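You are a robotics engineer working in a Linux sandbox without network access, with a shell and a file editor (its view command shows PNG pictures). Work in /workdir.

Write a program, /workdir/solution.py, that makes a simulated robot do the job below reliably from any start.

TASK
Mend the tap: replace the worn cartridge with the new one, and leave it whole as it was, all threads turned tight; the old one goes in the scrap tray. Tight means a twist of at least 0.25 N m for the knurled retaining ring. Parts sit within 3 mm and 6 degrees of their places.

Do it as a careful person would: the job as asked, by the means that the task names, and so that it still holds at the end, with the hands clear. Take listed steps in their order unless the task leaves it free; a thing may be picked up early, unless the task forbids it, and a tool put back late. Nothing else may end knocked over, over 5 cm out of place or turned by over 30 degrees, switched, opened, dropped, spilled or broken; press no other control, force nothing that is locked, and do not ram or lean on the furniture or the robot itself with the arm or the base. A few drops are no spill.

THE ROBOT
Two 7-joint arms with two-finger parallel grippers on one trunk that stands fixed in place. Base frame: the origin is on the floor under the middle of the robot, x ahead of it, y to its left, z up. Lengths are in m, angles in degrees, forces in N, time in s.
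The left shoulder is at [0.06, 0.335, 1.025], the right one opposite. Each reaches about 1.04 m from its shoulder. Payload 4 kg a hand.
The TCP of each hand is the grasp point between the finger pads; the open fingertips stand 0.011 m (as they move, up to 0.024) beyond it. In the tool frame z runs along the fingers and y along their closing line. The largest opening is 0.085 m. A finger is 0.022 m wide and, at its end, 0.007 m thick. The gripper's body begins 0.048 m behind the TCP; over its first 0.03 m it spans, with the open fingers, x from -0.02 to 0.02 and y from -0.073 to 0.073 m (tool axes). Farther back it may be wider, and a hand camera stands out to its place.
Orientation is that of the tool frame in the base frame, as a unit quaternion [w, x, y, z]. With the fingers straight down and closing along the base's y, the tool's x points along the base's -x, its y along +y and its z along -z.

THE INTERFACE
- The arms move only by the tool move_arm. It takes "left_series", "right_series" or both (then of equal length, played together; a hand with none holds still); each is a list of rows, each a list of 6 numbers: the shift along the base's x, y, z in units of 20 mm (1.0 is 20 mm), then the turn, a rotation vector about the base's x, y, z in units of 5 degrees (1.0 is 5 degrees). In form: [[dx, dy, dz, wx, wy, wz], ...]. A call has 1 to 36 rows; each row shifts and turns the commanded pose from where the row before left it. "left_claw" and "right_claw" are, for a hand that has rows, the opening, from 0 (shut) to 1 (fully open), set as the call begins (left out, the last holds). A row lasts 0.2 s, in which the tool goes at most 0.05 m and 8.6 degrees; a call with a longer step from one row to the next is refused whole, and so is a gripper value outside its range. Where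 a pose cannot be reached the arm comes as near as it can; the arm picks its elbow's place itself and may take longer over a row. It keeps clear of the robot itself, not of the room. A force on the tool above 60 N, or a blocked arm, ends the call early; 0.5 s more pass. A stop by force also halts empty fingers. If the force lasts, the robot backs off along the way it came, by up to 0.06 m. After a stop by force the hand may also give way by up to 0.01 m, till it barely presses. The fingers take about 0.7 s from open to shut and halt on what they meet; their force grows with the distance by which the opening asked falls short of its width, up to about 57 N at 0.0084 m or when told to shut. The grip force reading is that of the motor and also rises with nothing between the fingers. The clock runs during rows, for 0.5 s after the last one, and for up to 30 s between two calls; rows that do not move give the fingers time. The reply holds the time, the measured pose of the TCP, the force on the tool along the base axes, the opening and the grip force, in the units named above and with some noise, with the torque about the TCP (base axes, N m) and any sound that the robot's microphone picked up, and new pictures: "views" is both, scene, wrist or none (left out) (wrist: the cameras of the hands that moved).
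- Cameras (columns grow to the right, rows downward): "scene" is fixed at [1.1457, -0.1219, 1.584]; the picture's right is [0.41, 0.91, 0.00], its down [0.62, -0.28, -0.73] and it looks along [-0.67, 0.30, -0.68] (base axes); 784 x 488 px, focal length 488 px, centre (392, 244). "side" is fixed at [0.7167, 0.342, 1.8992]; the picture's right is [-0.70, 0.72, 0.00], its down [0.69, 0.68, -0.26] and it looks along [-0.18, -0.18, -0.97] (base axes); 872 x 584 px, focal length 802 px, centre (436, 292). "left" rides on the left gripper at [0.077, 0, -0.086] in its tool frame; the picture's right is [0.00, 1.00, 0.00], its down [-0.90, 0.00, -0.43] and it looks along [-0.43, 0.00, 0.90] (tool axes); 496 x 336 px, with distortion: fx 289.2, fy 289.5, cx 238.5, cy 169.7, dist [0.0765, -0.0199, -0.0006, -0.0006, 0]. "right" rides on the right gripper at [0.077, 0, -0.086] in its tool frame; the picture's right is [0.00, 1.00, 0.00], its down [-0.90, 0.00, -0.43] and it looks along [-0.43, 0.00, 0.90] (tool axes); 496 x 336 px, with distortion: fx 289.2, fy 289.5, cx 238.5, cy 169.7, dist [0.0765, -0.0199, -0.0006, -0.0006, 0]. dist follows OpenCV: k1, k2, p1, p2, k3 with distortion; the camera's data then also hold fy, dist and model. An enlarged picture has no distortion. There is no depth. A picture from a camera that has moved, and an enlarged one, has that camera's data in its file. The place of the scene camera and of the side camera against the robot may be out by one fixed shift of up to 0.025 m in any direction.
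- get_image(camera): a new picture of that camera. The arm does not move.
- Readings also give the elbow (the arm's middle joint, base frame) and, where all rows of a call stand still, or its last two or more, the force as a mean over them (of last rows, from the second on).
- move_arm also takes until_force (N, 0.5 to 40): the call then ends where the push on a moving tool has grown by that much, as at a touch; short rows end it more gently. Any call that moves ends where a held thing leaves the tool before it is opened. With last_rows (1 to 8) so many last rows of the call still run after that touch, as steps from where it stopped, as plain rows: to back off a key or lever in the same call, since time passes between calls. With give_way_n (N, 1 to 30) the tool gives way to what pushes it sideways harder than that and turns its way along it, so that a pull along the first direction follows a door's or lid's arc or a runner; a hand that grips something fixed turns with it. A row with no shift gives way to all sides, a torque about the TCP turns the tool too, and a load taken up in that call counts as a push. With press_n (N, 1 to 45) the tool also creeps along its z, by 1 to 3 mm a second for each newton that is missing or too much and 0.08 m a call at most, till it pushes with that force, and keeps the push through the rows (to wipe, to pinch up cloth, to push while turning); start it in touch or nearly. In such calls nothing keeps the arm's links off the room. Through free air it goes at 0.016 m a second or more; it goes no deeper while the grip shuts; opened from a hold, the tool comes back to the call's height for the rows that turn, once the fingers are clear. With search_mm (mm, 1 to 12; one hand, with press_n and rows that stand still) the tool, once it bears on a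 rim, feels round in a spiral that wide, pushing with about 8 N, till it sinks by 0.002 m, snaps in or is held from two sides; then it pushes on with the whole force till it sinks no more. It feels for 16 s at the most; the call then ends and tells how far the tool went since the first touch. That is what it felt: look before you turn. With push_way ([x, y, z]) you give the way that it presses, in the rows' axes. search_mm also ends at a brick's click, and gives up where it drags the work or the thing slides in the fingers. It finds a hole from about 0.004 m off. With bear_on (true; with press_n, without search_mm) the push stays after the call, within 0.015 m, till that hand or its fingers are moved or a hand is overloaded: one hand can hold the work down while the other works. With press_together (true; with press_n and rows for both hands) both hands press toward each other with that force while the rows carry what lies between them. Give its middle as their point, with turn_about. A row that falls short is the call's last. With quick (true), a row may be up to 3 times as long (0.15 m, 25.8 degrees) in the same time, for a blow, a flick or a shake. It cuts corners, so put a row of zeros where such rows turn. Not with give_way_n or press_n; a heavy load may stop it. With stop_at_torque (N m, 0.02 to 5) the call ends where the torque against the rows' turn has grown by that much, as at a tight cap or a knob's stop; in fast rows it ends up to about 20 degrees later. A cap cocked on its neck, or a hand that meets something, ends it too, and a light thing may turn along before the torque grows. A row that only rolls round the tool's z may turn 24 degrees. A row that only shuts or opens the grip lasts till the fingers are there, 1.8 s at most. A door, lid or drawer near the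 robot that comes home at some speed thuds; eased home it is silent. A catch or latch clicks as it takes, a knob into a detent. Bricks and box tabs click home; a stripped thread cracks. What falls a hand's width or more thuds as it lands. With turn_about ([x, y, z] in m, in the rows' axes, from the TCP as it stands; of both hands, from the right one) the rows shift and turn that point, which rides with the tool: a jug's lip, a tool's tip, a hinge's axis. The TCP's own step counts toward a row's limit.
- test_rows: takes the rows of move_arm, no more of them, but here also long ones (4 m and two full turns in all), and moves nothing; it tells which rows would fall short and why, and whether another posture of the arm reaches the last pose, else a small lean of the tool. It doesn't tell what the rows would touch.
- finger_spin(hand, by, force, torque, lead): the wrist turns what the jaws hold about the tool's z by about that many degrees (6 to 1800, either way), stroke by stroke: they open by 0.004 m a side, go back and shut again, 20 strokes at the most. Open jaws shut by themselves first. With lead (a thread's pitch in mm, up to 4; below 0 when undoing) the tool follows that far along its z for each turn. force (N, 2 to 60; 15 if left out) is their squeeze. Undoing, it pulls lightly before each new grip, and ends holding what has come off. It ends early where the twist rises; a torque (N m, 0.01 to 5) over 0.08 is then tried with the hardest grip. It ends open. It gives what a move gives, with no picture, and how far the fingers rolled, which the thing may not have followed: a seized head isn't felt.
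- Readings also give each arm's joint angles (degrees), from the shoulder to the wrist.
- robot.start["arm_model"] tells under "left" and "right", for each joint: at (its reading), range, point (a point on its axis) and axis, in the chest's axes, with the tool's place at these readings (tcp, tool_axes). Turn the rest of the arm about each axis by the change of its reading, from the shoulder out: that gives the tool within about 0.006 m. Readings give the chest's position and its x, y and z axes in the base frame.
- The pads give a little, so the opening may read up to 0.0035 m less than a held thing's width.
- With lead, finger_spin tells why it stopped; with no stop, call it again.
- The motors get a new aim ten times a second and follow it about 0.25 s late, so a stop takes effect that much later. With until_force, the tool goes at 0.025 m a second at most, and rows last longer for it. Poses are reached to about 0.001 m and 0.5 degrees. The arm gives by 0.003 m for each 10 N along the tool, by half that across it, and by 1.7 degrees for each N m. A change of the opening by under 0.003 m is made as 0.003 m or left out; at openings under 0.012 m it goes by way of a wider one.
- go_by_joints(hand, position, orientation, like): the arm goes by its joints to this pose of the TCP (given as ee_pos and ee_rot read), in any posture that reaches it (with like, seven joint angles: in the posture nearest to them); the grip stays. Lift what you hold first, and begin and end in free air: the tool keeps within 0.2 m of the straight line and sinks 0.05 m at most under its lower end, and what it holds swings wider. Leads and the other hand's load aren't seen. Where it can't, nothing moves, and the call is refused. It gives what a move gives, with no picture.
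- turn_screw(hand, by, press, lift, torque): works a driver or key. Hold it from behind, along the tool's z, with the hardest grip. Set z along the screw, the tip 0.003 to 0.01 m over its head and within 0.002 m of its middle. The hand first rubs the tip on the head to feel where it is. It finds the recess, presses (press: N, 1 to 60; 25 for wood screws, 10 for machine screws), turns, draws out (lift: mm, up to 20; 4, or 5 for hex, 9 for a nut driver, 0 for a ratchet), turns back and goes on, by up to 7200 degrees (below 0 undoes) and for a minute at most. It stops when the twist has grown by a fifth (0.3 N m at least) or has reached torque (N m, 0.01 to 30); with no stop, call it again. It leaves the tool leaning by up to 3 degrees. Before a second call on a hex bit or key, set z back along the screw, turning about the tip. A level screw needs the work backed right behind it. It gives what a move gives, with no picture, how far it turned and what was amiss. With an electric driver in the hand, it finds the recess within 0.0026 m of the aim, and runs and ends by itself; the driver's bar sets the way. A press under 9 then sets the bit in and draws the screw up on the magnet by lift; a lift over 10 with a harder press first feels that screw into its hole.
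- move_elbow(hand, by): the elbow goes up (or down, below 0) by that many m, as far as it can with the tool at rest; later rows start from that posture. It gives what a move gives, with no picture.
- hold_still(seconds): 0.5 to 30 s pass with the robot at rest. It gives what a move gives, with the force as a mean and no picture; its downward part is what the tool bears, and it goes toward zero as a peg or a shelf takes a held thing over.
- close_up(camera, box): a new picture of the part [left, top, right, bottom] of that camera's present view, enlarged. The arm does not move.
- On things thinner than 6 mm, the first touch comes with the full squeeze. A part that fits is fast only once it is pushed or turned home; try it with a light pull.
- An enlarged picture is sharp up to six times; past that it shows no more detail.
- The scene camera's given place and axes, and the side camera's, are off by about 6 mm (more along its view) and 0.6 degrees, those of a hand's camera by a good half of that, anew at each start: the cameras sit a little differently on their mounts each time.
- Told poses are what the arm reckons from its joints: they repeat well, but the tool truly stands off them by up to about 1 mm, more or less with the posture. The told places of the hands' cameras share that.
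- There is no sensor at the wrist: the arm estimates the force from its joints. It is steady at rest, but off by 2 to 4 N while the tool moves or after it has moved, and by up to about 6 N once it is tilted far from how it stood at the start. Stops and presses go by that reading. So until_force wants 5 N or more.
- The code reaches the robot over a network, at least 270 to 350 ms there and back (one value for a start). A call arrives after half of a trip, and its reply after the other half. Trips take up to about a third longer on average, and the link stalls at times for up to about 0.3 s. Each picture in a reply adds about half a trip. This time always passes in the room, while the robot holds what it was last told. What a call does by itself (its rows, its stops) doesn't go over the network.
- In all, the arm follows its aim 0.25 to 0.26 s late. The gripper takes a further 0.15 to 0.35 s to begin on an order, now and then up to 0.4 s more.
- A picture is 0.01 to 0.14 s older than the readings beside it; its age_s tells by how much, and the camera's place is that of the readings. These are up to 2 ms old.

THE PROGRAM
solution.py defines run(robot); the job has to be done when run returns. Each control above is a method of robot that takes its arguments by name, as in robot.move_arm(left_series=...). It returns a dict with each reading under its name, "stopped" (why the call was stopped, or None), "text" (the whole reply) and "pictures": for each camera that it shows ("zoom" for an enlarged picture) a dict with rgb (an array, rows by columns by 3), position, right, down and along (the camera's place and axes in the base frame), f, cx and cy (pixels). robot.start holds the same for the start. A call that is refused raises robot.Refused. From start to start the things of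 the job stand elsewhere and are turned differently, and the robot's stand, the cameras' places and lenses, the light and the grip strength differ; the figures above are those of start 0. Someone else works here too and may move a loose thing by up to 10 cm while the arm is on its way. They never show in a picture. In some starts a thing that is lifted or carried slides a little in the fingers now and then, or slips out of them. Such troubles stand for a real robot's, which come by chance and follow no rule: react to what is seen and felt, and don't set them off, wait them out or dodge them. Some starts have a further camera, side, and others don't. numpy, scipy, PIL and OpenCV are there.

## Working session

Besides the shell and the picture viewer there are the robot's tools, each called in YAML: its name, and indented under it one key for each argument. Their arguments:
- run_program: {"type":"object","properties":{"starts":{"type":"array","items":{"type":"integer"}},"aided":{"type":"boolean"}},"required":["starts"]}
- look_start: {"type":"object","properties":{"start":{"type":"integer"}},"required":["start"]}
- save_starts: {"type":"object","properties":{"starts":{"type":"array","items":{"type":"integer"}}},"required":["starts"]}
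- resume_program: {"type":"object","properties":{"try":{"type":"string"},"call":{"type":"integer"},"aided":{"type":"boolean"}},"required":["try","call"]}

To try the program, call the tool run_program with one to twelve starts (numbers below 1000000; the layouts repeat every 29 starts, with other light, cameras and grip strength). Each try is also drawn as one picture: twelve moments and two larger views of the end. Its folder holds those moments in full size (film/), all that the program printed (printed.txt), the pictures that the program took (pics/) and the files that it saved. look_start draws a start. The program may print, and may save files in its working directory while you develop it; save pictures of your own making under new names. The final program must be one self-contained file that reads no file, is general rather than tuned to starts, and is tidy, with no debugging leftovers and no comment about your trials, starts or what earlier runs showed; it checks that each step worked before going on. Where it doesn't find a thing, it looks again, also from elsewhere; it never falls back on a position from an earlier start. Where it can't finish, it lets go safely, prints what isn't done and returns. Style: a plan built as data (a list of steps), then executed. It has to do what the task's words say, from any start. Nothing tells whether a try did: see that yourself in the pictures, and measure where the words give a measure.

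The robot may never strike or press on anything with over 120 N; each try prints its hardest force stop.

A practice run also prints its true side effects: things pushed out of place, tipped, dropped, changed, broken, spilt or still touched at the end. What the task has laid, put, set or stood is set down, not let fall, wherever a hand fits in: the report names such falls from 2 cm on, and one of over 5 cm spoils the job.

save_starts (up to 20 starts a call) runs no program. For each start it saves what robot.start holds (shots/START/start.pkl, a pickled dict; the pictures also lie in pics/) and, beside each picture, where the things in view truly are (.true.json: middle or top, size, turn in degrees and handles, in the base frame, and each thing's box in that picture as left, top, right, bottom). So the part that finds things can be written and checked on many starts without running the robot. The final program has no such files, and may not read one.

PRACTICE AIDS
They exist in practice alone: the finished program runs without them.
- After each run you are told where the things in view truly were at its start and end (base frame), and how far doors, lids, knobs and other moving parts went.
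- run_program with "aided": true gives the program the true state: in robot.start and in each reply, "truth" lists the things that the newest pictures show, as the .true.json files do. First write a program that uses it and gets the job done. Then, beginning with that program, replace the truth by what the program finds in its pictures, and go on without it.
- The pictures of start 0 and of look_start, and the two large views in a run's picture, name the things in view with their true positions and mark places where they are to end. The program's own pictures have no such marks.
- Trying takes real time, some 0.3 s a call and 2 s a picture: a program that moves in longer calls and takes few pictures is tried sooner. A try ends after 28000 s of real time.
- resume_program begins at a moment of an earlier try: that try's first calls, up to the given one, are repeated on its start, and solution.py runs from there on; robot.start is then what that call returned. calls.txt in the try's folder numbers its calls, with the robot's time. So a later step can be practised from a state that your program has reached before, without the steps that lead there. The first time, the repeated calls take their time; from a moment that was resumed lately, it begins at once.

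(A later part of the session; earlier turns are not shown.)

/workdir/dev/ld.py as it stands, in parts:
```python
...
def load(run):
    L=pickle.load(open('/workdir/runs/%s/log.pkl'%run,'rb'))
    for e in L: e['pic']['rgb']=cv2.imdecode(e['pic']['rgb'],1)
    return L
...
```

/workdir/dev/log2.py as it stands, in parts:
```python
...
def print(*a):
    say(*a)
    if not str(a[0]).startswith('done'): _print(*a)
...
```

```bash
cd /workdir; sed -n 740,1030p dev/p4.py
```

```text
        for _ in range(3):
            pose = self.choose_place()
            self.carry(self.tool_for(pose))
            room = self.ground.room(self.held.middle(pose))
            self.ground.add(self.arm.look(), self.rods())
            if self.ground.room(self.held.middle(pose)) > min(room - 0.008, 0.045):
                break
        self.set_down(pose)

    def put_down_here(self):
        """Lower the held part onto whatever is under it, and let go of it."""
        self.arm.feel_to(raised(self.arm.aim, self.bench - self.arm.aim[2, 3]), 0.005)
        self.fallen.add(self.held)
        self.let_go(self.arm.pose @ self.in_hand)

    def recover(self, trouble, put_down):
        """Get into a state from which a step can begin again: with the hand empty and high."""
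        arm, part = self.arm, self.held
        if arm is None:
            return
        arm.aim = arm.pose
        if part is not None and (isinstance(trouble, Slip) or arm.opening < part.width - 0.008):
            self.held, self.poses[part] = None, arm.pose @ self.in_hand
            self.fallen.add(part)
        if self.held is not None:
            put_down(self)
            return
        arm.play([STILL] * 4, max(arm.opening + 0.012, 0.07))
        if arm.pose[2, 3] < self.bench + 0.06:
            arm.move(backed_off(arm.aim, HOVER), pace=0.012)
        self.rise()


# ---------------------------------------------------------------- the steps

def find_tap(job):
    """Pick out the tap from afar, then make sure of it from above with the nearer hand."""
    def nearer(pose):
        return min(job.arms, key=lambda arm: norm(spot(pose) - arm.linkage.shoulder))

    def hover_over(pose):
        if job.arm not in (None, nearer(pose)):
            job.arm.rest()
        job.arm = nearer(pose)
        job.arm.swing_to(job.facing(spot(pose), job.outward(pose), 0.31))

    for arm in job.arms:
        arm.rest()
    views = [View(job.robot.get_image(camera="scene")["pictures"]["scene"])] + [arm.look() for arm in job.arms]
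    views += [View(picture) for name, picture in job.robot.start["pictures"].items() if name == "side"]
    guesses = ranked([match_tap(view, np.array([0.55, 0, job.bench]), 0.5) for view in views])
    guesses += [upright([0.52, y, job.bench]) for y in (0.12, -0.12, 0.4, -0.4)]
    for index, guess in enumerate(guesses):
        reach = norm((spot(guess) - nearer(guess).linkage.shoulder)[:2])
        if not 0.35 < reach < 0.75 or any(apart(guess, other) < 0.05 for other in guesses[:index]):
            continue
        hover_over(guess)
        view = job.arm.look()
        pose, share = refine([view], TAP, match_tap(view, spot(guess), 0.25)[1], np.array([0.01, 0.01, 0.01, 0, 0, 3]),
                             (0.008, 0.005, 0.003, 0.002))
        if share > 0.6:
            if nearer(pose) is not job.arm:
                hover_over(pose)
            job.tap, job.bench = pose, pose[2, 3]
            return
    raise Trouble("the tap is not to be seen")


def measure_tap(job):
    """Look at the tap from all round: that gives its axis, the bench's height and how the camera truly sits."""
    top, middle = point_of(job.tap, 0.1), job.outward(job.tap)
    views = [job.look_at(top, middle + twist, height, lean) for twist, height, lean in
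             ((-120, 0.28, 12), (-85, 0.22, -14), (0, 0.25, 0), (85, 0.22, 14), (120, 0.28, -12))]
    play = np.array([0.005, 0.005, 0.005, 0, 0, 2])
    pose, _ = refine(views, TAP, job.tap, play, (0.009, 0.006, 0.004, 0.002), MOUNT_PLAY)
    pose, share = refine(views, WHOLE_TAP, pose, play + [0, 0, 0, 0.1, 0.1, 0], (0.002, 0.001, 0.001), MOUNT_PLAY)
    if share < 0.7:
        job.arm.mount[:] = 0
        job.track_tap(views[-1])
        raise Trouble("the views of the tap do not agree")
    job.tap, job.bench = pose, pose[2, 3]
    job.poses = {part: job.on_tap(part.seat) for part in (HANDLE, RING, WORN)}
    job.ground, job.old_views = Ground(pose, views), views


def find_loose_things(job):
    """Find the new cartridge and the scrap tray, and map the bare bench."""
    views = []
    for view in job.looks_round(spot(job.tap)):
        views.append(view)
        if job.tray is None:
            job.tray = next(iter(tray_patches(view, spot(job.tap), 0.48)), None)
        if NEW not in job.poses:
            any(job.find(view, NEW, guess) for guess in blue_patches(view, spot(job.tap), 0.48))
    if job.tray is None or NEW not in job.poses:
        raise Trouble("the new cartridge and the scrap tray are not both to be seen")
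    job.old_views, job.old_rods = job.old_views + views, job.rods()
    for view in job.old_views:
        job.ground.add(view, job.old_rods)


def put_aside(job, part):
    for _ in range(4):
        job.pick_up(part)
        job.put_on_bench()
        pose = job.locate(part, yaw_and_lean(job.arm.pose)[0])
        if is_standing(pose) and not job.is_on_tap(pose):
            return
    raise Trouble(f"the {part.name} does not stand on the bench")


def scrap(job, part):
    job.find_tray()
    if not job.is_seated(part, job.poses[part]):
        pose = job.locate(part)
        if job.is_in_tray(part, pose) and (job.blocked or job.choose_grasp(part, pose) is None):
            job.blocked.clear()
            return
    job.pick_up(part)
    poses, twists = job.places(point_of(job.tray, TRAY_FLOOR)[None])
    costs = job.crowding(job.tool_for(poses), part, AXIAL + VERTICAL) + 0.0002 * np.abs(twists)
    pose = next((pose for pose in poses[np.argsort(costs)] if job.reaches(job.tool_for(pose))), None)
    if pose is None:
        raise Trouble("the scrap tray is out of reach")
    job.carry(job.tool_for(pose))
    if job.tray_cover(job.arm.look()) > 0.35:
        raise Trouble("the scrap tray is no longer where it was seen")
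    job.set_down(pose)
    if job.tray_cover(job.find_tray()) <= 0.08:
        raise Trouble(f"the {part.name} is not in the tray")


def line_up(job, part, yaw):
    """Hang the held part straight over its seat, by how it is seen to lie in the fingers."""
    arm = job.arm
    job.carry(job.tool_for(job.on_tap(part.free, yaw)))
    for _ in range(3):
        arm.move(job.tool_for(job.on_tap(part.free, yaw)))
        view, expected = arm.look(), arm.pose @ job.in_hand
        if not job.track_tap(view):
            raise Trouble("the tap is not to be seen")
        score, pose = held_pose(view, job.enlarge(view, part, expected), part, expected)
        if score > 0.5:
            job.in_hand = inverse(arm.pose) @ pose
        if score <= 0.5 or tilt_of(pose) < 3:
            arm.move(job.tool_for(job.on_tap(part.free, yaw)))
            return
    raise Trouble(f"the {part.name} does not hang straight")


def set_on(job, part):
    """Carry a part to the tap, and lower it into place by touch."""
    arm, yaw = job.arm, None if part is HANDLE else job.outward(job.tap)
    job.take(part, job.on_tap(part.seat, yaw))
    line_up(job, part, yaw)
    seated = job.tool_for(job.on_tap(part.seat, yaw))

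    def is_high():
        return arm.pose[2, 3] > seated[2, 3] + part.proud

    for _ in range(2):
        if is_high():
            arm.feel_to(raised(seated, -0.004))
    if is_high():
        arm.play([STILL] * 2, press_n=10, search_mm=5, push_way=[0, 0, -1])
    if is_high():
        raise Trouble(f"the {part.name} does not go down into its place")
    job.let_go(job.on_tap(part.seat, yaw))
    if job.inspect(part) > part.proud:
        raise Trouble(f"the {part.name} stands too high")
    if part is HANDLE and abs(wrap(yaw_of(job.poses[part]) - yaw_of(job.tap))) > 3:
        raise Trouble("the lever does not point along the spout")


def straddle_ring(job, height, twist):
    """Bring the open fingers round the ring, at a height over its seat and a twist of the wrist."""
    tool = grasp_pose(RING, job.on_tap(RING.seat + height), job.outward(job.tap) + twist, 0)
    if job.arm.pose[2, 3] > tool[2, 3] + 0.05:
        job.travel(job.overhead(tool), RING.width + 0.016)
        job.arm.move(raised(tool, 0.05))
        if job.arm.feel_to(tool, 0.005) and job.arm.feel_to(tool):
            raise Trouble("the fingers met something on their way to the ring")
    job.arm.move(tool, RING.width + 0.016)


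def screw_down(job):
    """Start the ring on its thread under a light push, and spin it down to its seat."""
    arm, height = job.arm, job.inspect(RING)
    for _ in range(4):
        straddle_ring(job, height, 90)
        if height > HOME:
            job.shut_on(RING)
            arm.shift(yaw=-160, rows=14, press_n=8)
            arm.grip(RING.width + 0.016)
            straddle_ring(job, height - 0.0005, 70)
        for _ in range(3):
            if arm.spin(by=1200, force=30, lead=1000 * PITCH, torque=0.3):
                break
        height = job.inspect(RING)
        if height < HOME:
            return
    raise Trouble("the ring does not run down its thread")


def tighten(job):
    """Turn the ring on degree by degree, to twice the twist asked for, or as far as the fingers hold it."""
    arm, twists = job.arm, [0.0] * 6
    straddle_ring(job, 0, 70)
    idle = arm.torque
    job.shut_on(RING)
    for wanted in np.linspace(2.2, 1.2, 50) * TIGHT:
        arm.shift(yaw=-1)
        twists = twists[1:] + [arm.torque - idle]
        if np.mean(twists) > wanted:
            break
    else:
        raise Trouble("the ring does not come tight")
    arm.grip(RING.width + 0.016)
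    if job.inspect(RING) > HOME:
        raise Trouble("the ring is tight, but not down on its seat")
    print(f"the ring holds a twist of {np.mean(twists):.2f} N m")


def press_home(job):
    """Press on the handle's top with shut fingers till it snaps onto the stem."""
    arm = job.arm
    job.inspect(HANDLE)
    top = frame(point_of(job.tap, HANDLE.seat + 0.034 + fingertips(0)), attitude(job.outward(job.tap)))
    job.travel(job.overhead(top), 0)
    arm.move(raised(top, 0.012))
    arm.feel_to(raised(top, -0.004))
    heard = len(arm.sounds)
    for _ in range(24):
        if arm.shift(-0.0015) or "snap" in arm.sounds[heard:] or arm.reading("ft_force")[2] > 51:
            break
    arm.move(raised(top, 0.012), pace=0.002)
    if job.inspect(HANDLE) > HOME or arm.sounds[-1:] != ["snap"]:
        raise Trouble("the handle has not snapped home")


def stand_clear(job):
    job.travel(job.facing(spot(job.tap), job.outward(job.tap), 0.33), FULL_OPENING)
    job.arm.rest()


PLAN = [
    ("find the tap", find_tap),
    ("measure the tap", measure_tap),
    ("find the new cartridge and the scrap tray", find_loose_things),
    ("pull the handle off", put_aside, HANDLE),
    ("unscrew the ring", put_aside, RING),
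    ("put the worn cartridge in the scrap tray", scrap, WORN),
    ("put the new cartridge in", set_on, NEW),
    ("set the ring on", set_on, RING),
    ("screw the ring down", screw_down),
    ("tighten the ring", tighten),
    ("set the handle on", set_on, HANDLE),
    ("press the handle home", press_home),
    ("take the hands clear", stand_clear),
]
TRIES = 12


def attempt(job, action, *details):
    """Do an action; give the trouble that it met, or None."""
    try:
        action(job, *details)
    except (Trouble, job.robot.Refused) as trouble:
        return trouble
    return None


def run(robot):
    job = Job(robot)
    for index, (name, action, *details) in enumerate(PLAN):
        for _ in range(TRIES):
            trouble = attempt(job, action, *details)
            if trouble is None:
                print(f"done: {name}")
                break
            for put_down in [Job.put_on_bench] * 3 + [Job.put_down_here]:
                print(f"{name}: {trouble}")
                trouble = attempt(job, Job.recover, trouble, put_down)
                if trouble is None:
                    break
        else:
            if job.ground is not None:
                attempt(job, stand_clear)
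            print("not done: " + "; ".join(step[0] for step in PLAN[index:]))
            return
```

```bash
cd /workdir; ls runs | tail -30; ls runs/038_start72 runs/038_start72/film; sed -n 240,345p runs/038_start72/calls.txt | cut -c1-200
```

```text
032_start39
032_start40
032_start42
032_start45
033_start58
033_start59
033_start60
033_start61
033_start62
033_start63
034_start64
034_start65
034_start66
034_start67
034_start68
034_start69
035_start35
036_start35
037_start70
037_start71
038_start45
038_start72
038_start73
038_start74
038_start75
038_start76
038_start77
038_start93
038_start94
038_start95
runs/038_start72:
calls.txt
film
film.png
log.pkl
my_changes_86.png
my_ground_1.png
my_ground_10.png
my_ground_2.png
my_ground_3.png
my_ground_4.png
my_ground_5.png
my_ground_6.png
my_ground_7.png
my_ground_8.png
my_ground_9.png
old.pkl
pics
printed.txt
searches.pkl
solution.py
states.pkl
trace.txt

runs/038_start72/film:
00_0s.png
01_34s.png
02_71s.png
03_100s.png
04_127s.png
05_184s.png
06_235s.png
07_327s.png
08_412s.png
09_582s.png
10_825s.png
11_901s.png
240 582.0 s move_arm
241 585.0 s move_arm
242 585.9 s move_arm
243 588.2 s move_arm
244 589.7 s move_arm
245 593.9 s move_arm
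246 594.3 s get_image
247 594.8 s close_up
248 598.8 s move_arm
249 599.2 s get_image
250 599.8 s close_up
251 603.6 s move_arm
252 604.0 s get_image
253 604.6 s close_up
254 618.4 s move_arm
255 618.8 s get_image
256 621.2 s move_arm
257 621.6 s get_image
258 625.1 s move_arm
259 625.5 s get_image
260 629.0 s move_arm
261 629.4 s get_image
262 631.9 s move_arm
263 632.2 s get_image
264 637.8 s move_arm
265 638.2 s get_image
266 640.6 s move_arm
267 641.9 s move_arm
268 642.3 s get_image
269 645.1 s move_arm
270 645.6 s get_image
271 648.9 s move_arm
272 649.4 s get_image
273 652.3 s move_arm
274 652.8 s get_image
275 655.7 s move_arm
276 656.2 s get_image
277 659.5 s move_arm
278 659.8 s get_image
279 671.5 s move_arm
280 671.9 s get_image
281 672.5 s close_up
282 676.5 s move_arm
283 676.9 s get_image
284 677.4 s close_up
285 681.3 s move_arm
286 681.7 s get_image
287 682.3 s close_up
288 703.6 s move_arm
289 705.5 s move_arm
290 705.9 s get_image
291 706.7 s close_up
292 708.4 s move_arm
293 711.6 s move_arm
294 713.8 s move_arm
295 716.0 s move_arm
296 717.6 s move_arm
297 719.1 s move_arm
298 719.5 s get_image
299 722.8 s move_arm
300 726.5 s move_arm
301 728.1 s move_arm
302 730.1 s move_arm
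303 732.2 s move_arm
304 734.2 s move_arm
305 737.6 s move_arm
306 738.0 s get_image
307 738.8 s close_up
308 742.6 s move_arm
309 744.7 s move_arm
310 745.1 s get_image
311 746.0 s close_up
312 747.6 s move_arm
313 750.9 s move_arm
314 753.2 s move_arm
315 755.3 s move_arm
316 757.7 s move_arm
317 760.2 s move_arm
318 763.4 s move_arm
319 764.9 s move_arm
320 765.2 s get_image
321 768.6 s move_arm
322 771.3 s move_arm
323 771.7 s get_image
324 774.6 s move_arm
325 777.3 s move_arm
326 781.3 s move_arm
327 783.1 s move_arm
328 785.2 s move_arm
329 787.4 s move_arm
330 788.8 s move_arm
331 790.8 s move_arm
332 792.3 s move_arm
333 794.5 s move_arm
334 795.9 s move_arm
335 797.6 s move_arm
336 799.8 s move_arm
337 801.5 s move_arm
338 804.2 s move_arm
339 807.0 s move_arm
340 808.8 s move_arm
341 810.6 s move_arm
342 812.9 s move_elbow
343 816.8 s move_arm
344 817.2 s get_image
345 818.1 s close_up
```

```bash
cd /workdir; cat dev/log.py dev/log2.py | head -220; cat dev/mk.sh; cat dev/rs.py; cat dev/x3.py
```

```text
# ---- practice logging (not part of the final program)
import pickle as _pk, time as _tm
_LOG=[]; _TRUE={}; _TAG=['']
class _Spy:
    def __init__(s,robot):
        s._r=robot; s.Refused=robot.Refused; s.start=dict(robot.start); s.n=0; s.last={}
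        if 'arm_model' not in s.start:
            s.start['arm_model']=_pk.load(open('/workdir/shots/0/start.pkl','rb'))['arm_model']
        s._keep('start',{},robot.start)
    def _keep(s,name,k,r):
        T={t['name']:t for t in r.get('truth',[])}; _TRUE.update(T)
        if 'clock' in r and 'left_ee_pos' in r: s.last={a:b for a,b in r.items() if a not in('pictures','truth','arm_model')}
        for c,p in r.get('pictures',{}).items():
            q=dict(p); q['rgb']=cv2.imencode('.png',p['rgb'])[1]
            _LOG.append(dict(n=s.n,tag=_TAG[0],cam=k.get('camera',c),zoom=c=='zoom',pic=q,truth=T,reply=s.last))
    def __getattr__(s,name):
        f=getattr(s._r,name)
        def g(**k):
            s.n+=1
            try: r=f(**k)
            except s.Refused as e:
                _CALLS.append('%d %s REFUSED %s'%(s.n,name,e)); raise
            s._keep(name,k,r)
            h=k.get('hand') or ('left' if 'left_series' in k else 'right' if 'right_series' in k else None)
            if h and h+'_ee_pos' in r:
                P=frame(r[h+'_ee_pos'],Rotation.from_quat(np.roll(r[h+'_ee_rot'],-1)).as_matrix()); y,l=yaw_and_lean(P)
                ex=[l_[:110] for l_ in r['text'].split('\n') if not l_.startswith(('clock','left_','right_','chest','left joints allow','right joints allow')) and 'changed by as much' not in l_]
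                o={a:(np.round(np.sum(b,0)*[20,20,20,5,5,5],1).tolist() if 'series' in a else round(b,3) if isinstance(b,float) else b) for a,b in k.items() if a not in('hand','position','orientation','like')}
                _CALLS.append('%d t%.0f %s %s -> %s y%.1f l%.1f F%s Tz%.2f w%.4f g%.0f j3 %.0f %s'%(s.n,r['clock'],name[:9],' '.join('%s=%s'%(a.split('_')[-1],b) for a,b in o.items()),r[h+'_ee_pos'],wrap(y),norm(l),r[h+'_ft_force'],r[h+'_wrist_torque'][2],r[h+'_width'],r[h+'_grip_force'],r[h+'_joint angles'][2],ex or ''))
            else: _CALLS.append('%d %s %s [pic %d]'%(s.n,name,k.get('camera',''),len(_LOG)-1))
            return r
        return g
_CALLS=[]
def say(*a):
    t=' '.join(str(x) for x in a); _CALLS.append('# '+t)
_run=run
def run(robot):
    try: _run(_Spy(robot))
    finally:
        _pk.dump(_LOG,open('log.pkl','wb')); open('trace.txt','w').write('\n'.join(_CALLS)+'\n')
_NM={'handle':'mixer handle','ring':'knurled retaining ring','worn cartridge':'worn cartridge','new cartridge':'new cartridge'}
_CEN={'handle':(0.021,0,0.017),'ring':(0,0,0.0098),'worn cartridge':(0,0,0.035),'new cartridge':(0,0,0.035)}
def _cmp(part,pose):
    if pose is None: return 'None'
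    t=_TRUE.get(_NM[part.name]); s='%s tilt %.1f'%(np.round(spot(pose),4).tolist(),tilt_of(pose))
    if t: s+=' err %s true tilt %d'%(np.round((carried(pose,[_CEN[part.name]])[0]-t['centre'])*1000,1).tolist(),t['tilt'])+(' yaw err %.1f'%wrap(yaw_of(pose)-t['yaw']-180) if part is HANDLE else '')
    return s
_print=print
def print(*a):
    say(*a)
    if not str(a[0]).startswith('done'): _print(*a)
def _wrap(o,n,f):
    g=getattr(o,n) if o else globals()[n]
    def w(*a,**k):
        r=g(*a,**k); f(r,*a,**k); return r
    setattr(o,n,w) if o else globals().__setitem__(n,w)
def _uv(j,p): return np.round(carried(inverse(j.tap),[p])[0],3).tolist()
def _state(job):
    return _pk.loads(_pk.dumps(dict(mount=job.arm.mount,tap=job.tap,tray=job.tray,poses={p.name:x for p,x in job.poses.items()},arm=job.arm.name,step=_TAG[0],sounds=job.arm.sounds,homes=job.homes,fallen=[p.name for p in job.fallen],blocked=job.blocked,old_rods=job.old_rods,pic=len(_LOG),call=job.robot.n,ground=dict(vars(job.ground),points=None,to_thing=None,to_brink=None,votes=job.ground.votes.astype('f2')))))
_M=[]; _C=[]; _SE=[]
_wrap(None,'merit',lambda r,*a:_M.append(round(float(r[0]),2)))
def _ms():
    o=str(_M[-1:]); _M.clear(); return o
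_wrap(Job,'find',lambda r,j,v,part,*a:say('pin ' if a[1:] else 'find',part.name,_ms(),_cmp(part,j.poses[part] if r else None),('over seat %.1f'%(1000*j.over_seat(part,j.poses[part])) if r and j.is_on_tap(j.poses[part]) else '')))
_wrap(None,'merit',lambda r,*a:_C.append((round(float(r[0]),2),int(tilt_of(r[1])),np.round(spot(r[1]),3).tolist())))
def _mo(name):
    g=getattr(Job,name)
    def w(j,part,*a):
        _C.clear(); t=_tm.time(); st=_state(j); r=g(j,part,*a); out=[]
        for c in sorted(_C,key=lambda c:-c[0]):
            if not any(abs(c[1]-o[1])<30 and norm(np.subtract(c[2],o[2]))<0.01 for o in out): out.append(c)
        say(name,part.name,'at',_uv(j,a[0])[:2] if a else '','%.2f'%r[0],'%.0fs'%(_tm.time()-t),_cmp(part,r[1]),[o[:2] for o in out[:3]])
        _SE.append(dict(st,kind=name,part=part.name,place=a[0] if a else None,changes=a[1].astype('f2') if a else None,result=r,truth=dict(_TRUE))); _pk.dump(_SE,open('searches.pkl','wb'))
        return r
    setattr(Job,name,w)
_mo('make_out'); _mo('make_out_on_tap')
_wrap(Ground,'changes',lambda r,g,*a:cv2.imwrite('my_changes_%d.png'%len(_LOG),np.dstack([r*255,r*255,np.maximum(r*255,(g.to_thing==0)*70)]).astype(np.uint8)))
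_wrap(None,'held_pose',lambda r,v,c,part,e:say('held',part.name,'q %.2f'%r[0],_cmp(part,r[1]),'vs expected',np.round((spot(r[1])-spot(e))@v.tool[:3,:3]*1000,1).tolist()))
_wrap(Job,'track_tap',lambda r,j,*a:say('tap',r,np.round(spot(j.on_tap(0.11)),4).tolist(),round(yaw_of(j.tap),1)))
_wrap(Job,'choose_grasp',lambda r,j,part,pose:pose is j.poses[part] and not j.is_on_tap(pose) and (say('choice',part.name,_uv(j,part.middle(pose)),'twist %.0f lean %d'%(wrap(r[0]-j.outward(pose)),r[1]),'crowd %.3f'%j.crowding(grasp_pose(part,pose,*r)[None],part,AXIAL)[0]) if r else say('choice',part.name,_uv(j,part.middle(pose)),'NONE')))
_wrap(Job,'shove',lambda r,j,part:say('SHOVED',part.name))
_NP=[0]
def _pl(r,j):
    m=j.held.middle(r)
    say('place',j.held.name,_uv(j,m),'tilt %.0f inland %.3f reach %.2f room %.3f crowd %.3f'%(tilt_of(r),j.ground.inland(m),norm((m-j.arm.linkage.shoulder)[:2]),j.ground.room(m),j.crowding(j.tool_for(r)[None],j.held,AXIAL+VERTICAL)[0]))
_wrap(Job,'choose_place',_pl)
_at=attempt; _OLD=[0]
def attempt(job,action,*d):
    _TAG[0]=action.__name__+(' '+d[0].name if d and isinstance(d[0],Part) else '')
    if job.ground is not None:
        _ST[job.robot.n]=_state(job); _pk.dump(_ST,open('states.pkl','wb'))
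        if _OLD[0]!=len(job.old_views):
            _OLD[0]=len(job.old_views); _pk.dump([(v.picture,v.tool) for v in job.old_views],open('old.pkl','wb'))
    say('STEP',_TAG[0],'after call',job.robot.n); r=_at(job,action,*d)
    if action.__name__=='measure_tap':
        t=_TRUE.get('knurled retaining ring'); say('mount',np.round(job.arm.mount*[1e3,1e3,1e3,1,1,1],2).tolist(),'tap',np.round(spot(job.on_tap(0.112)),4).tolist(),'tilt %.2f'%tilt_of(job.tap),t and t['centre'])
    return r
_ST={}
def _rt(r,j,a,b,lean):
    _NP[0]+=1; say('route',_NP[0],np.round(r,3).tolist(),'lean %.0f'%lean)
    b=j.ground.to_thing>0
    im=np.dstack([b*120+(j.ground.to_brink>0)*100,np.clip(j.ground.to_thing*2500,0,255),b*120]).astype(np.uint8); px=lambda p:tuple(int(x) for x in ((p-j.ground.points[0,0])/j.ground.STEP)[1::-1])
    cv2.circle(im,px(r[2]),12,(0,0,255)); cv2.polylines(im,[np.array([px(p) for p in r])],False,(0,0,255))
    for p in r: cv2.putText(im,'%d'%round(p[2]*1000),px(p),0,0.35,(255,255,255))
    cv2.imwrite('my_ground_%d.png'%_NP[0],im)
_wrap(Job,'route',_rt)
_wrap(Job,'tray_cover',lambda r,j,v:say('tray cover %.3f'%r,np.round(spot(j.tray),3).tolist()))
#!/bin/sh
cd /workdir
if [ "$1" = final ]; then cat dev/p1.py dev/p2.py dev/p3.py dev/p4.py > solution.py
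else cat dev/p1.py dev/p2.py dev/p3.py dev/p4.py $1 dev/log.py dev/log2.py > solution.py; fi
python -c "import solution"; cat dev/p1.py dev/p2.py dev/p3.py dev/p4.py > /tmp/final.py; python dev/undef.py /tmp/final.py


# ---- resume harness (practice only)
import pickle as _p2
_RUN,_CALL=open('/workdir/dev/resume.txt').read().split()[:2]
_S=_p2.load(open(f'/workdir/runs/{_RUN}/states.pkl','rb'))[int(_CALL)]
_PARTS={p.name:p for p in (HANDLE,RING,WORN,NEW)}
_init=Job.__init__
def _resumed(j,robot):
    _init(j,robot); robot.n=int(_CALL)
    j.arm=[a for a in j.arms if a.name==_S['arm']][0]; j.arm.mount[:]=_S['mount']; j.arm.sounds=list(_S['sounds'])
    j.homes=dict(_S.get('homes',{}))
    j.tap,j.tray=_S['tap'],_S['tray']; j.poses={_PARTS[n]:x for n,x in _S['poses'].items()}
    g=j.ground=Ground.__new__(Ground); vars(g).update(_S['ground']); j.bench=g.centre[2]
    side=span(g.HALF,g.STEP); g.points=(g.centre+grid(side,side,[0])).reshape(len(side),len(side),3)
    g.votes=g.votes.astype('f8'); g.vote(0); j.fallen={_PARTS[n] for n in _S.get('fallen',[])}
    j.blocked=list(_S['blocked']); j.old_rods=_S['old_rods']
    j.old_views=[View(p,j.arm.mount,t,0.085) for p,t in _p2.load(open(f'/workdir/runs/{_RUN}/old.pkl','rb'))]
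Job.__init__=_resumed
_names=[s[1].__name__+(' '+s[2].name if len(s)>2 else '') for s in PLAN]
PLAN[:]=PLAN[_names.index(_S['step']):]


# ---- practice only: let parts fall in mid-carry to exercise the recovery
import random as _rnd
_RG=_rnd.Random(); _DONE=set(); _ARMED=[None]
_carry0=Job.carry; _move0=Arm.move; _init0=Job.__init__
def _init1(j,robot):
    _init0(j,robot); _RG.seed(str(robot.start['left_ee_pos'])+str(robot.start['right_ee_pos'])+str(robot.start['left_ft_force'])+'SALT2'); _DONE.clear()
Job.__init__=_init1
def _carry(j,tool):
    key=_TAG[0]
    if key not in _DONE and key!='recover':
        _DONE.add(key)
        if _RG.random()<0.75: _ARMED[0]=[_RG.choice([0,1,1,2,2]),_RG.random(),j.held.width]
    try: _carry0(j,tool)
    finally: _ARMED[0]=None
def _move(arm,goal,*a,**k):
    if _ARMED[0]:
        n,f,w=_ARMED[0]; _ARMED[0][0]-=1
        if n==0:
            _ARMED[0]=None; way=spot(goal)-spot(arm.aim)
            arm.go(frame(spot(arm.aim)+f*way,arm.aim[:3,:3]),0.02)
            step=way/max(norm(way),1e-6)*min(0.015,(1-f)*norm(way)/3)/0.02
            arm.play([np.r_[step,0,0,0]]*3+[STILL],w+0.014)
            say('DROP at',np.round(spot(arm.pose),3).tolist())
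            raise Slip('dropped on purpose')
    return _move0(arm,goal,*a,**k)
Job.carry=_carry; Arm.move=_move
TRIES=7
```

```bash
cd /workdir; grep -n "" runs/038_start72/trace.txt | sed -n '/^[0-9]*:.*\b319\b/,+45p' | cut -c1-260 | head -70; cat runs/038_start72/printed.txt | tail -30
```

```text
32:25 t70 move_arm series=[-138.7, -132.3, 0.0, -3.0, 9.1, -76.3] claw=1.0 -> [0.319, 0.0395, 1.126] y-164.7 l0.1 F[2.2, 1.0, 1.4] Tz0.00 w0.0851 g0 j3 1 
33:26 t71 move_arm series=[1.8, 1.1, 0.3, -0.1, -0.0, -0.0] claw=1.0 -> [0.3215, 0.0407, 1.1259] y-164.6 l0.0 F[0.7, 0.6, -0.1] Tz0.11 w0.0851 g0 j3 1 
34:27 get_image right [pic 17]
35:28 t74 move_arm series=[59.6, -222.1, 0.0, 0.0, 0.0, 10.4] claw=1.0 -> [0.3804, -0.1817, 1.1265] y-154.3 l0.0 F[0.4, 2.0, -1.3] Tz-0.02 w0.0851 g0 j3 8 
36:29 get_image right [pic 18]
37:30 t78 move_arm series=[222.2, -59.5, 0.0, 0.0, 0.0, 24.2] claw=1.0 -> [0.6032, -0.2408, 1.1259] y-129.9 l0.3 F[0.8, 1.0, 0.4] Tz-0.02 w0.0851 g0 j3 11 
38:31 get_image right [pic 19]
39:32 t81 move_arm series=[88.5, 135.7, 0.0, 14.6, -11.7, -68.9] claw=1.0 -> [0.6912, -0.104, 1.1264] y160.4 l15.8 F[0.0, -1.9, 0.1] Tz0.06 w0.0851 g0 j3 21 
40:33 get_image right [pic 20]
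41:# done: find the new cartridge and the scrap tray
42:# STEP put_aside handle after call 33
43:34 t89 move_arm series=[-137.5, 97.5, -60.0, -12.5, 12.5, 53.0] claw=1.0 -> [0.5533, -0.0067, 1.0664] y-146.0 l0.1 F[0.4, -0.1, 0.2] Tz0.09 w0.0851 g0 j3 14 
44:35 get_image right [pic 21]
45:# tap True [0.5426, -0.0188, 0.9613] 45.0
46:36 close_up right [pic 22]
47:# find handle [0.77] [0.5421, -0.0191, 0.9748] tilt 0.0 err [0.9, -1.1, 0.8] true tilt 0 yaw err 0.3 over seat -0.5
48:37 t92 move_arm series=[-11.5, -11.3, 0.0, -0.0, 0.0, 0.3] claw=0.72 -> [0.5419, -0.0182, 1.0662] y-146.0 l0.1 F[1.5, 1.6, 0.7] Tz0.11 w0.0612 g0 j3 14 
49:38 t94 move_arm series=[0.0, 0.0, -6.1, -0.0, 0.0, 0.0] -> [0.5418, -0.0183, 1.0601] y-146.0 l0.1 F[0.0, 0.7, 2.1] Tz0.01 w0.0612 g0 j3 14 
50:39 get_image right [pic 23]
51:40 close_up right [pic 24]
52:# pin  handle [0.8] [0.5421, -0.0187, 0.9747] tilt 0.0 err [1.2, -1.0, 0.7] true tilt 0 yaw err -0.8 over seat -0.6
53:41 t96 move_arm series=[-0.0, 0.4, -20.1, -0.0, 0.0, -1.1] -> [0.5421, -0.0177, 1.0401] y-146.9 l0.2 F[1.0, 0.4, 0.0] Tz0.18 w0.0612 g0 j3 14 
54:42 t100 move_arm force=7 series=[0.0, 0.0, -40.0, -0.0, 0.0, 0.0] -> [0.5423, -0.018, 1.0] y-146.9 l0.2 F[1.2, 0.9, 1.2] Tz0.01 w0.0612 g0 j3 13 
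55:43 t101 move_arm series=[0.0, 0.0, 0.0, 0.0, 0.0, 0.0] claw=0.0 -> [0.5422, -0.0179, 1.0005] y-146.9 l0.2 F[1.0, 0.8, 1.8] Tz0.07 w0.0392 g46 j3 13 
56:44 t106 move_arm series=[0.0, 0.0, 36.0, 0.0, 0.0, 0.0] -> [0.5419, -0.0179, 1.0362] y-146.9 l0.2 F[0.8, 0.2, -1.3] Tz-0.04 w0.0392 g46 j3 13 ['heard: pop']
57:# place handle [0.006, -0.215, 0.022] tilt 0 inland 0.266 reach 0.66 room 0.058 crowd 0.002
58:# route 1 [[0.542, -0.019, 0.165], [0.594, -0.056, 0.165], [0.686, -0.174, 0.06]] lean 0
59:45 t107 move_arm series=[0.0, 0.0, 6.0, 0.0, 0.0, 0.0] -> [0.542, -0.0177, 1.0425] y-146.9 l0.1 F[2.2, 0.4, -0.4] Tz0.04 w0.0392 g46 j3 13 
60:46 t109 move_arm series=[51.7, -37.4, 0.0, -0.0, 0.0, -5.4] -> [0.5936, -0.0551, 1.042] y-152.1 l0.3 F[1.1, 0.4, -1.0] Tz0.09 w0.0392 g46 j3 14 
61:47 t112 move_arm series=[91.7, -117.4, -105.0, -0.0, 0.0, -12.8] -> [0.6858, -0.1727, 0.9372] y-164.9 l0.3 F[0.1, 0.7, 0.5] Tz0.00 w0.0392 g46 j3 15 
62:48 get_image right [pic 25]
63:49 t116 move_arm force=7 series=[0.0, 0.0, -40.0, 0.0, -0.0, 0.0] -> [0.6853, -0.1724, 0.8967] y-164.8 l0.3 F[1.6, -0.3, 0.0] Tz0.08 w0.0392 g46 j3 15 
64:50 t120 move_arm force=7 series=[0.0, 0.0, -30.0, 0.0, 0.0, 0.0] -> [0.6859, -0.1726, 0.8765] y-164.8 l0.3 F[-0.2, 0.7, 1.3] Tz0.10 w0.0392 g45 j3 16 
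65:51 t121 move_arm series=[0.0, 0.0, 0.0, 0.0, 0.0, 0.0] claw=0.72 -> [0.6859, -0.1726, 0.8765] y-164.8 l0.3 F[-0.3, 0.7, 0.9] Tz0.11 w0.0612 g0 j3 16 
66:52 t123 move_arm series=[0.1, 0.2, 40.0, -0.0, -0.0, -0.0] -> [0.6857, -0.1722, 0.9171] y-164.8 l0.3 F[0.0, 1.8, 1.5] Tz-0.08 w0.0612 g0 j3 16 
67:53 t125 move_arm series=[0.0, 0.0, 55.6, 0.0, 0.0, 0.0] -> [0.6853, -0.1721, 0.9719] y-164.9 l0.3 F[1.1, -0.3, -0.9] Tz0.05 w0.0612 g0 j3 16 
68:54 t127 move_arm series=[0.0, 0.0, 94.2, 1.0, -3.9, 0.0] -> [0.6855, -0.1724, 1.0659] y-164.9 l3.9 F[0.3, 0.3, -0.1] Tz0.08 w0.0612 g0 j3 16 
69:55 t129 move_arm series=[-1.5, 1.7, 0.0, 0.3, -0.1, -0.1] claw=1.0 -> [0.684, -0.1703, 1.0654] y-164.9 l3.9 F[1.1, -0.4, 2.4] Tz0.06 w0.0851 g0 j3 16 
70:56 get_image right [pic 26]
71:57 close_up right [pic 27]
72:# find handle [0.75] [0.686, -0.1735, 0.8511] tilt 0.0 err [1.9, -1.3, 1.1] true tilt 0 yaw err -0.9 
73:# done: pull the handle off
74:# STEP put_aside ring after call 57
75:58 t133 move_arm series=[-141.8, 151.9, 0.0, -1.6, 3.7, 18.2] claw=1.0 -> [0.542, -0.0189, 1.0659] y-147.0 l0.3 F[0.3, -0.6, 0.0] Tz0.05 w0.0851 g0 j3 12 
76:59 get_image right [pic 28]
77:# tap True [0.5425, -0.0188, 0.9613] 45.0
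402:319 t765 move_arm series=[-1.4, -1.8, 0.9, 0.3, 0.1, 0.1] -> [0.7216, -0.1728, 0.9909] y-167.4 l48.0 F[2.7, 0.4, -0.2] Tz-0.02 w0.0400 g45 j3 5 
403:320 get_image right [pic 99]
404:# place handle [-0.062, -0.193, 0.025] tilt 16 inland 0.241 reach 0.59 room 0.044 crowd 0.019
405:# route 9 [[0.722, -0.173, 0.115], [0.654, -0.179, 0.115], [0.626, -0.224, 0.115]] lean 48
406:321 t769 move_arm series=[-68.1, -5.6, 0.0, -8.5, 12.8, 46.8] -> [0.6541, -0.1789, 0.9914] y-120.0 l33.6 F[2.2, 0.3, 0.2] Tz-0.02 w0.0400 g45 j3 -34 
407:322 t771 move_arm series=[-28.1, -45.6, 0.0, 15.5, 0.7, 43.2] -> [0.6256, -0.2242, 0.9907] y-76.6 l47.6 F[1.9, 0.1, 0.0] Tz0.09 w0.0389 g40 j3 -48 
408:323 get_image right [pic 100]
409:324 t775 move_arm series=[0.0, 0.0, -55.0, 0.0, -0.0, 0.0] -> [0.6256, -0.2249, 0.9369] y-76.6 l47.6 F[1.6, 2.1, 0.3] Tz0.15 w0.0389 g41 j3 -47 
410:325 t777 move_arm force=7 series=[0.0, 0.0, -40.0, -0.0, 0.0, -0.0] -> [0.6255, -0.2244, 0.8963] y-76.8 l47.6 F[0.5, 0.3, 0.4] Tz0.09 w0.0389 g41 j3 -46 
411:326 t781 move_arm force=7 series=[0.0, 0.0, -30.0, 0.0, -0.0, 0.0] -> [0.6255, -0.2244, 0.874] y-76.5 l48.2 F[1.9, 1.5, -0.1] Tz0.13 w0.0389 g40 j3 -46 
412:327 t783 move_arm series=[0.0, 0.0, 0.0, 0.0, 0.0, 0.0] claw=0.72 -> [0.6256, -0.2245, 0.8743] y-76.5 l48.1 F[1.9, 1.4, 0.6] Tz0.13 w0.0619 g0 j3 -46 
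413:328 t785 move_arm series=[7.0, -29.0, 26.7, 0.0, 0.0, 0.0] -> [0.6335, -0.253, 0.9018] y-76.7 l47.8 F[3.5, 1.9, 0.5] Tz0.06 w0.0619 g0 j3 -46 
414:329 t787 move_arm series=[0.0, 0.0, 56.1, 0.0, 0.0, 0.0] -> [0.6328, -0.2533, 0.9575] y-76.5 l48.1 F[1.8, 1.5, -0.2] Tz0.00 w0.0619 g0 j3 -47 
415:330 t789 move_arm series=[0.0, 0.0, 109.5, 0.0, 0.0, 0.0] -> [0.632, -0.2521, 0.9836] y-76.6 l48.4 F[2.8, -0.1, -0.9] Tz0.25 w0.0619 g0 j3 -47 ['the right forearm leant on something, up to 21 N', 'stops so far: 1', 'stopped in row 3 (right hand): the arm w
416:# set the handle on: the arm was stopped: stopped in row 3 (right hand): the arm was blocked (forearm on something outside); the commanded pose is now the measured one
417:# STEP recover after call 330
418:331 t791 move_arm series=[0.0, 0.0, 0.0, 0.0, 0.0, 0.0] claw=0.869 -> [0.6321, -0.2525, 0.9835] y-76.6 l48.4 F[2.9, -0.1, -0.8] Tz0.26 w0.0740 g0 j3 -47 ['stops so far: 1']
419:332 t792 move_arm series=[0.0, 0.0, 54.9, 0.0, 0.0, 0.0] -> [0.6262, -0.25, 0.9866] y-76.9 l49.3 F[1.8, 0.0, -1.7] Tz0.15 w0.0740 g0 j3 -47 ['the right forearm leant on something, up to 46 N', 'hardest press of base, trunk or arm so far: 65 N', 'stops so f
420:# set the handle on: the arm was stopped: stopped in row 3 (right hand): the arm was blocked (forearm on something outside); the commanded pose is now the measured one
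421:# STEP recover after call 332
422:333 t794 move_arm series=[0.0, 0.0, 0.0, 0.0, 0.0, 0.0] claw=1.0 -> [0.6261, -0.2501, 0.9862] y-76.7 l49.2 F[1.5, 0.8, -1.5] Tz0.15 w0.0851 g0 j3 -47 ['the right wrist leant on something, up to 15 N', 'hardest press of base, trunk or arm so far: 65 N', 'st
423:334 t796 move_arm series=[0.0, 0.0, 54.6, 0.0, 0.0, 0.0] -> [0.6213, -0.2492, 0.9882] y-76.9 l49.8 F[1.3, 0.1, 0.5] Tz-0.04 w0.0851 g0 j3 -47 ['the right wrist leant on something, up to 61 N', 'hardest press of base, trunk or arm so far: 65 N', 'stops so f
424:# set the handle on: the arm was stopped: stopped in row 3 (right hand): the arm was blocked (forearm on something outside); the commanded pose is now the measured one
425:# STEP recover after call 334
the ring holds a twist of 0.53 N m
set the handle on: it slipped out of the fingers
set the handle on: the arm was stopped: stopped in row 3 (right hand): the arm was blocked (forearm on something outside); the commanded pose is now the measured one
set the handle on: the arm was stopped: stopped in row 3 (right hand): the arm was blocked (forearm on something outside); the commanded pose is now the measured one
set the handle on: the arm was stopped: stopped in row 3 (right hand): the arm was blocked (forearm on something outside); the commanded pose is now the measured one
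set the handle on: the arm was stopped: stopped in row 3 (right hand): the arm was blocked (hand on something outside); the commanded pose is now the measured one
set the handle on: the arm was stopped: stopped in row 6 (right hand): the arm was blocked (forearm on something outside); the commanded pose is now the measured one
```

View /workdir/runs/038_start72/film/10_825s.png

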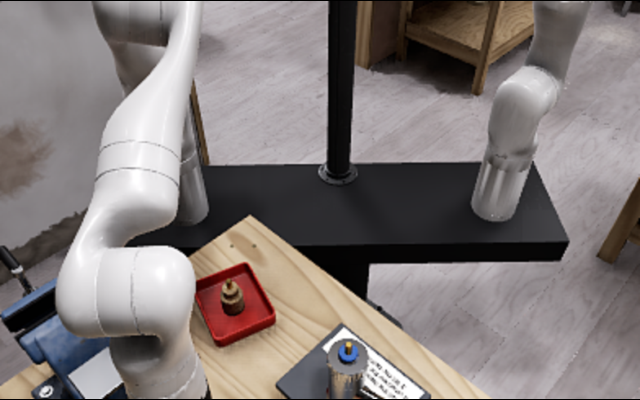

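```bash
cd /workdir; sed -n 425,445p runs/038_start72/trace.txt | cut -c1-330; ls runs/038_start72/pics | head -8; ls shots | head -50
```

```text
# STEP recover after call 334
335 t798 move_arm series=[0.0, 0.0, 0.0, 0.0, 0.0, 0.0] claw=1.0 -> [0.6214, -0.2491, 0.9882] y-76.8 l49.7 F[1.5, 0.2, 0.6] Tz-0.02 w0.0851 g0 j3 -47 ['the right wrist leant on something, up to 10 N', 'hardest press of base, trunk or arm so far: 65 N', 'stops so far: 3']
336 t800 move_arm series=[0.0, 0.0, 55.0, -0.0, 0.0, -0.0] -> [0.6086, -0.2413, 0.985] y-77.1 l50.3 F[3.6, 0.2, 0.9] Tz0.42 w0.0851 g0 j3 -47 ['the right wrist leant on something, up to 66 N', 'hardest press of base, trunk or arm so far: 66 N', 'stops so far: 4', 'stopped in row 3 (right hand): the arm was blocked (hand on somet
# set the handle on: the arm was stopped: stopped in row 3 (right hand): the arm was blocked (hand on something outside); the commanded pose is now the measured one
# STEP recover after call 336
337 t802 move_arm series=[0.0, 0.0, 0.0, 0.0, 0.0, 0.0] claw=1.0 -> [0.6086, -0.2412, 0.985] y-77.1 l50.3 F[3.6, 0.1, 0.8] Tz0.42 w0.0851 g0 j3 -47 ['hardest press of base, trunk or arm so far: 66 N', 'stops so far: 4']
338 t804 move_arm series=[0.0, 0.0, 55.0, 0.0, -0.0, 0.0] -> [0.5927, -0.2355, 1.0052] y-77.5 l51.3 F[2.8, 1.5, 0.2] Tz0.33 w0.0851 g0 j3 -48 ['the right forearm leant on something, up to 66 N', 'hardest press of base, trunk or arm so far: 66 N', 'stops so far: 5', 'stopped in row 5 (right hand): the arm was blocked (forearm on 
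# STEP set_on handle after call 338
339 t807 move_arm series=[0.0, 0.0, 55.0, 0.0, -0.0, 0.0] -> [0.5755, -0.2293, 1.0381] y-77.8 l52.1 F[1.8, -0.4, -0.1] Tz0.23 w0.0851 g0 j3 -49 ['the right forearm leant on something, up to 89 N', 'hardest press of base, trunk or arm so far: 86 N', 'stops so far: 6', 'stopped in row 6 (right hand): the arm was blocked (forearm o
# set the handle on: the arm was stopped: stopped in row 6 (right hand): the arm was blocked (forearm on something outside); the commanded pose is now the measured one
# STEP recover after call 339
340 t809 move_arm series=[0.0, 0.0, 0.0, 0.0, 0.0, 0.0] claw=1.0 -> [0.5756, -0.2293, 1.0381] y-77.6 l52.2 F[1.8, -0.3, -0.1] Tz0.24 w0.0851 g0 j3 -49 ['hardest press of base, trunk or arm so far: 86 N', 'stops so far: 6']
341 t811 move_arm series=[0.0, 0.0, 28.2, -0.0, 0.0, -0.0] -> [0.5758, -0.2293, 1.0666] y-77.6 l52.1 F[-0.3, -0.3, -1.3] Tz-0.16 w0.0851 g0 j3 -49 ['hardest press of base, trunk or arm so far: 86 N', 'stops so far: 6']
# STEP set_on handle after call 341
342 t813 move_elbo by=0.2 -> [0.5755, -0.2293, 1.0665] y-77.6 l52.2 F[0.9, 0.8, -1.9] Tz0.03 w0.0851 g0 j3 -15 ['right hand out of reach, approached as far as the arm can: row 1', 'hardest press of base, trunk or arm so far: 86 N', 'stops so far: 6']
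343 t817 move_arm series=[59.5, 30.4, -0.2, -62.4, 16.4, -77.6] claw=1.0 -> [0.6354, -0.1996, 1.0665] y-167.0 l0.2 F[0.5, -0.4, 0.7] Tz0.03 w0.0851 g0 j3 17 ['hardest press of base, trunk or arm so far: 86 N', 'stops so far: 6']
344 get_image right [pic 101]
345 close_up right [pic 102]
# find handle [0.72] [0.6235, -0.2074, 0.8511] tilt 0.0 err [1.6, -1.7, 1.1] true tilt 0 yaw err -0.5 
# choice handle [-0.061, -0.194, 0.022] twist -16 lean 0 crowd 0.013
346 t820 move_arm series=[-11.5, -8.5, 0.0, 0.0, -0.0, -16.2] claw=0.72 -> [0.6236, -0.208, 1.0666] y176.8 l0.2 F[1.7, 0.1, -0.1] Tz0.02 w0.0612 g0 j3 22 ['hardest press of base, trunk or arm so far: 86 N', 'stops so far: 6']
000_left.json
000_left.png
000_right.json
000_right.png
000_scene.json
000_scene.png
000_side.json
000_side.png
0
1
10
11
12
13
14
15
16
17
18
19
2
3
4
5
6
7
8
9
```

```bash
cd /workdir; python - <<'E'
import cv2, numpy as np, json
ims=[cv2.imread(f'runs/038_start72/pics/000_{n}.png') for n in ('scene','side','right')]
for n in ('scene','side'):
    print(n, json.load(open(f'runs/038_start72/pics/000_{n}.json')))
W=max(i.shape[1] for i in ims)
out=np.vstack([np.pad(i,((0,0),(0,W-i.shape[1]),(0,0))) for i in ims[:2]])
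import os; os.makedirs('/tmp/v',exist_ok=True)
cv2.imwrite('/tmp/v/m.png',out); print(out.shape)
E
ls shots/0 shots/0/pics; python -c "
import json;d=json.load(open('/workdir/shots/0/pics/000_scene.true.json'));print(type(d));print(json.dumps(d)[:2500])"
```

```text
scene {'position': [0.8894, -0.0544, 1.582], 'right': [0.0169, 0.9999, 0.0], 'down': [0.7062, -0.0119, -0.7079], 'along': [-0.7078, 0.0119, -0.7063], 'f': 670.4, 'cx': 392.0, 'cy': 244.0, 'age_s': 0.115}
side {'position': [0.0434, 0.112, 2.1183], 'right': [-0.5182, -0.8553, 0.0], 'down': [-0.8097, 0.4905, -0.3221], 'along': [0.2755, -0.1669, -0.9467], 'f': 802.3, 'cx': 436.0, 'cy': 292.0, 'age_s': 0.092}
(1072, 872, 3)
shots/0:
pics
start.pkl

shots/0/pics:
000_left.json
000_left.png
000_left.true.json
000_right.json
000_right.png
000_right.true.json
000_scene.json
000_scene.png
000_scene.true.json
000_side.json
000_side.png
000_side.true.json
<class 'dict'>
{"time_s": 0.0, "things": [{"name": "new cartridge", "centre": [0.637, 0.143, 0.885], "size": [0.035, 0.035, 0.071], "yaw": -108.0, "tilt": 0, "foot_top_z": [0.85, 0.921], "box": [397, 300, 417, 333]}, {"name": "knurled retaining ring", "centre": [0.583, 0.329, 0.962], "size": [0.051, 0.051, 0.02], "yaw": -45.0, "tilt": 0, "foot_top_z": [0.952, 0.972], "box": [470, 228, 499, 252]}, {"name": "mixer handle", "centre": [0.569, 0.344, 0.991], "size": [0.082, 0.04, 0.034], "yaw": -45.0, "tilt": 0, "foot_top_z": [0.974, 1.008], "box": [475, 202, 499, 241]}, {"name": "mixer tap scrap", "top": [0.829, 0.176, 0.854], "size": [0.114, 0.094], "yaw": -53.0}, {"name": "water hammer damper", "centre": [0.237, 0.598, 0.896], "size": [0.032, 0.032, 0.083], "yaw": -45.0, "tilt": 0, "foot_top_z": [0.854, 0.937], "box": [492, 134, 507, 162]}, {"name": "mixer tap", "centre":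 [0.537, 0.354, 0.912], "size": [0.272, 0.14, 0.124], "yaw": -45.0, "tilt": 0, "foot_top_z": [0.85, 0.974], "box": [425, 187, 512, 316]}, {"name": "damper holder", "centre": [0.237, 0.598, 0.858], "size": [0.048, 0.048, 0.016], "yaw": -45.0, "tilt": 0, "foot_top_z": [0.85, 0.866], "box": [487, 154, 506, 169]}, {"name": "spotlight with spliced lead", "centre": [0.588, 0.545, 0.88], "size": [0.201, 0.06, 0.06], "yaw": -41.0, "tilt": 0, "foot_top_z": [0.85, 0.91], "box": [554, 204, 582, 285]}, {"name": "stop end", "centre": [0.286, 0.682, 0.866], "size": [0.025, 0.025, 0.032], "yaw": -45.0, "tilt": 0, "foot_top_z": [0.85, 0.882], "box": [528, 154, 540, 169]}, {"name": "green handwheel", "centre": [0.182, 0.646, 0.861], "size": [0.034, 0.034, 0.023], "yaw": -45.0, "tilt": 0, "foot_top_z": [0.85, 0.873]}]}
```

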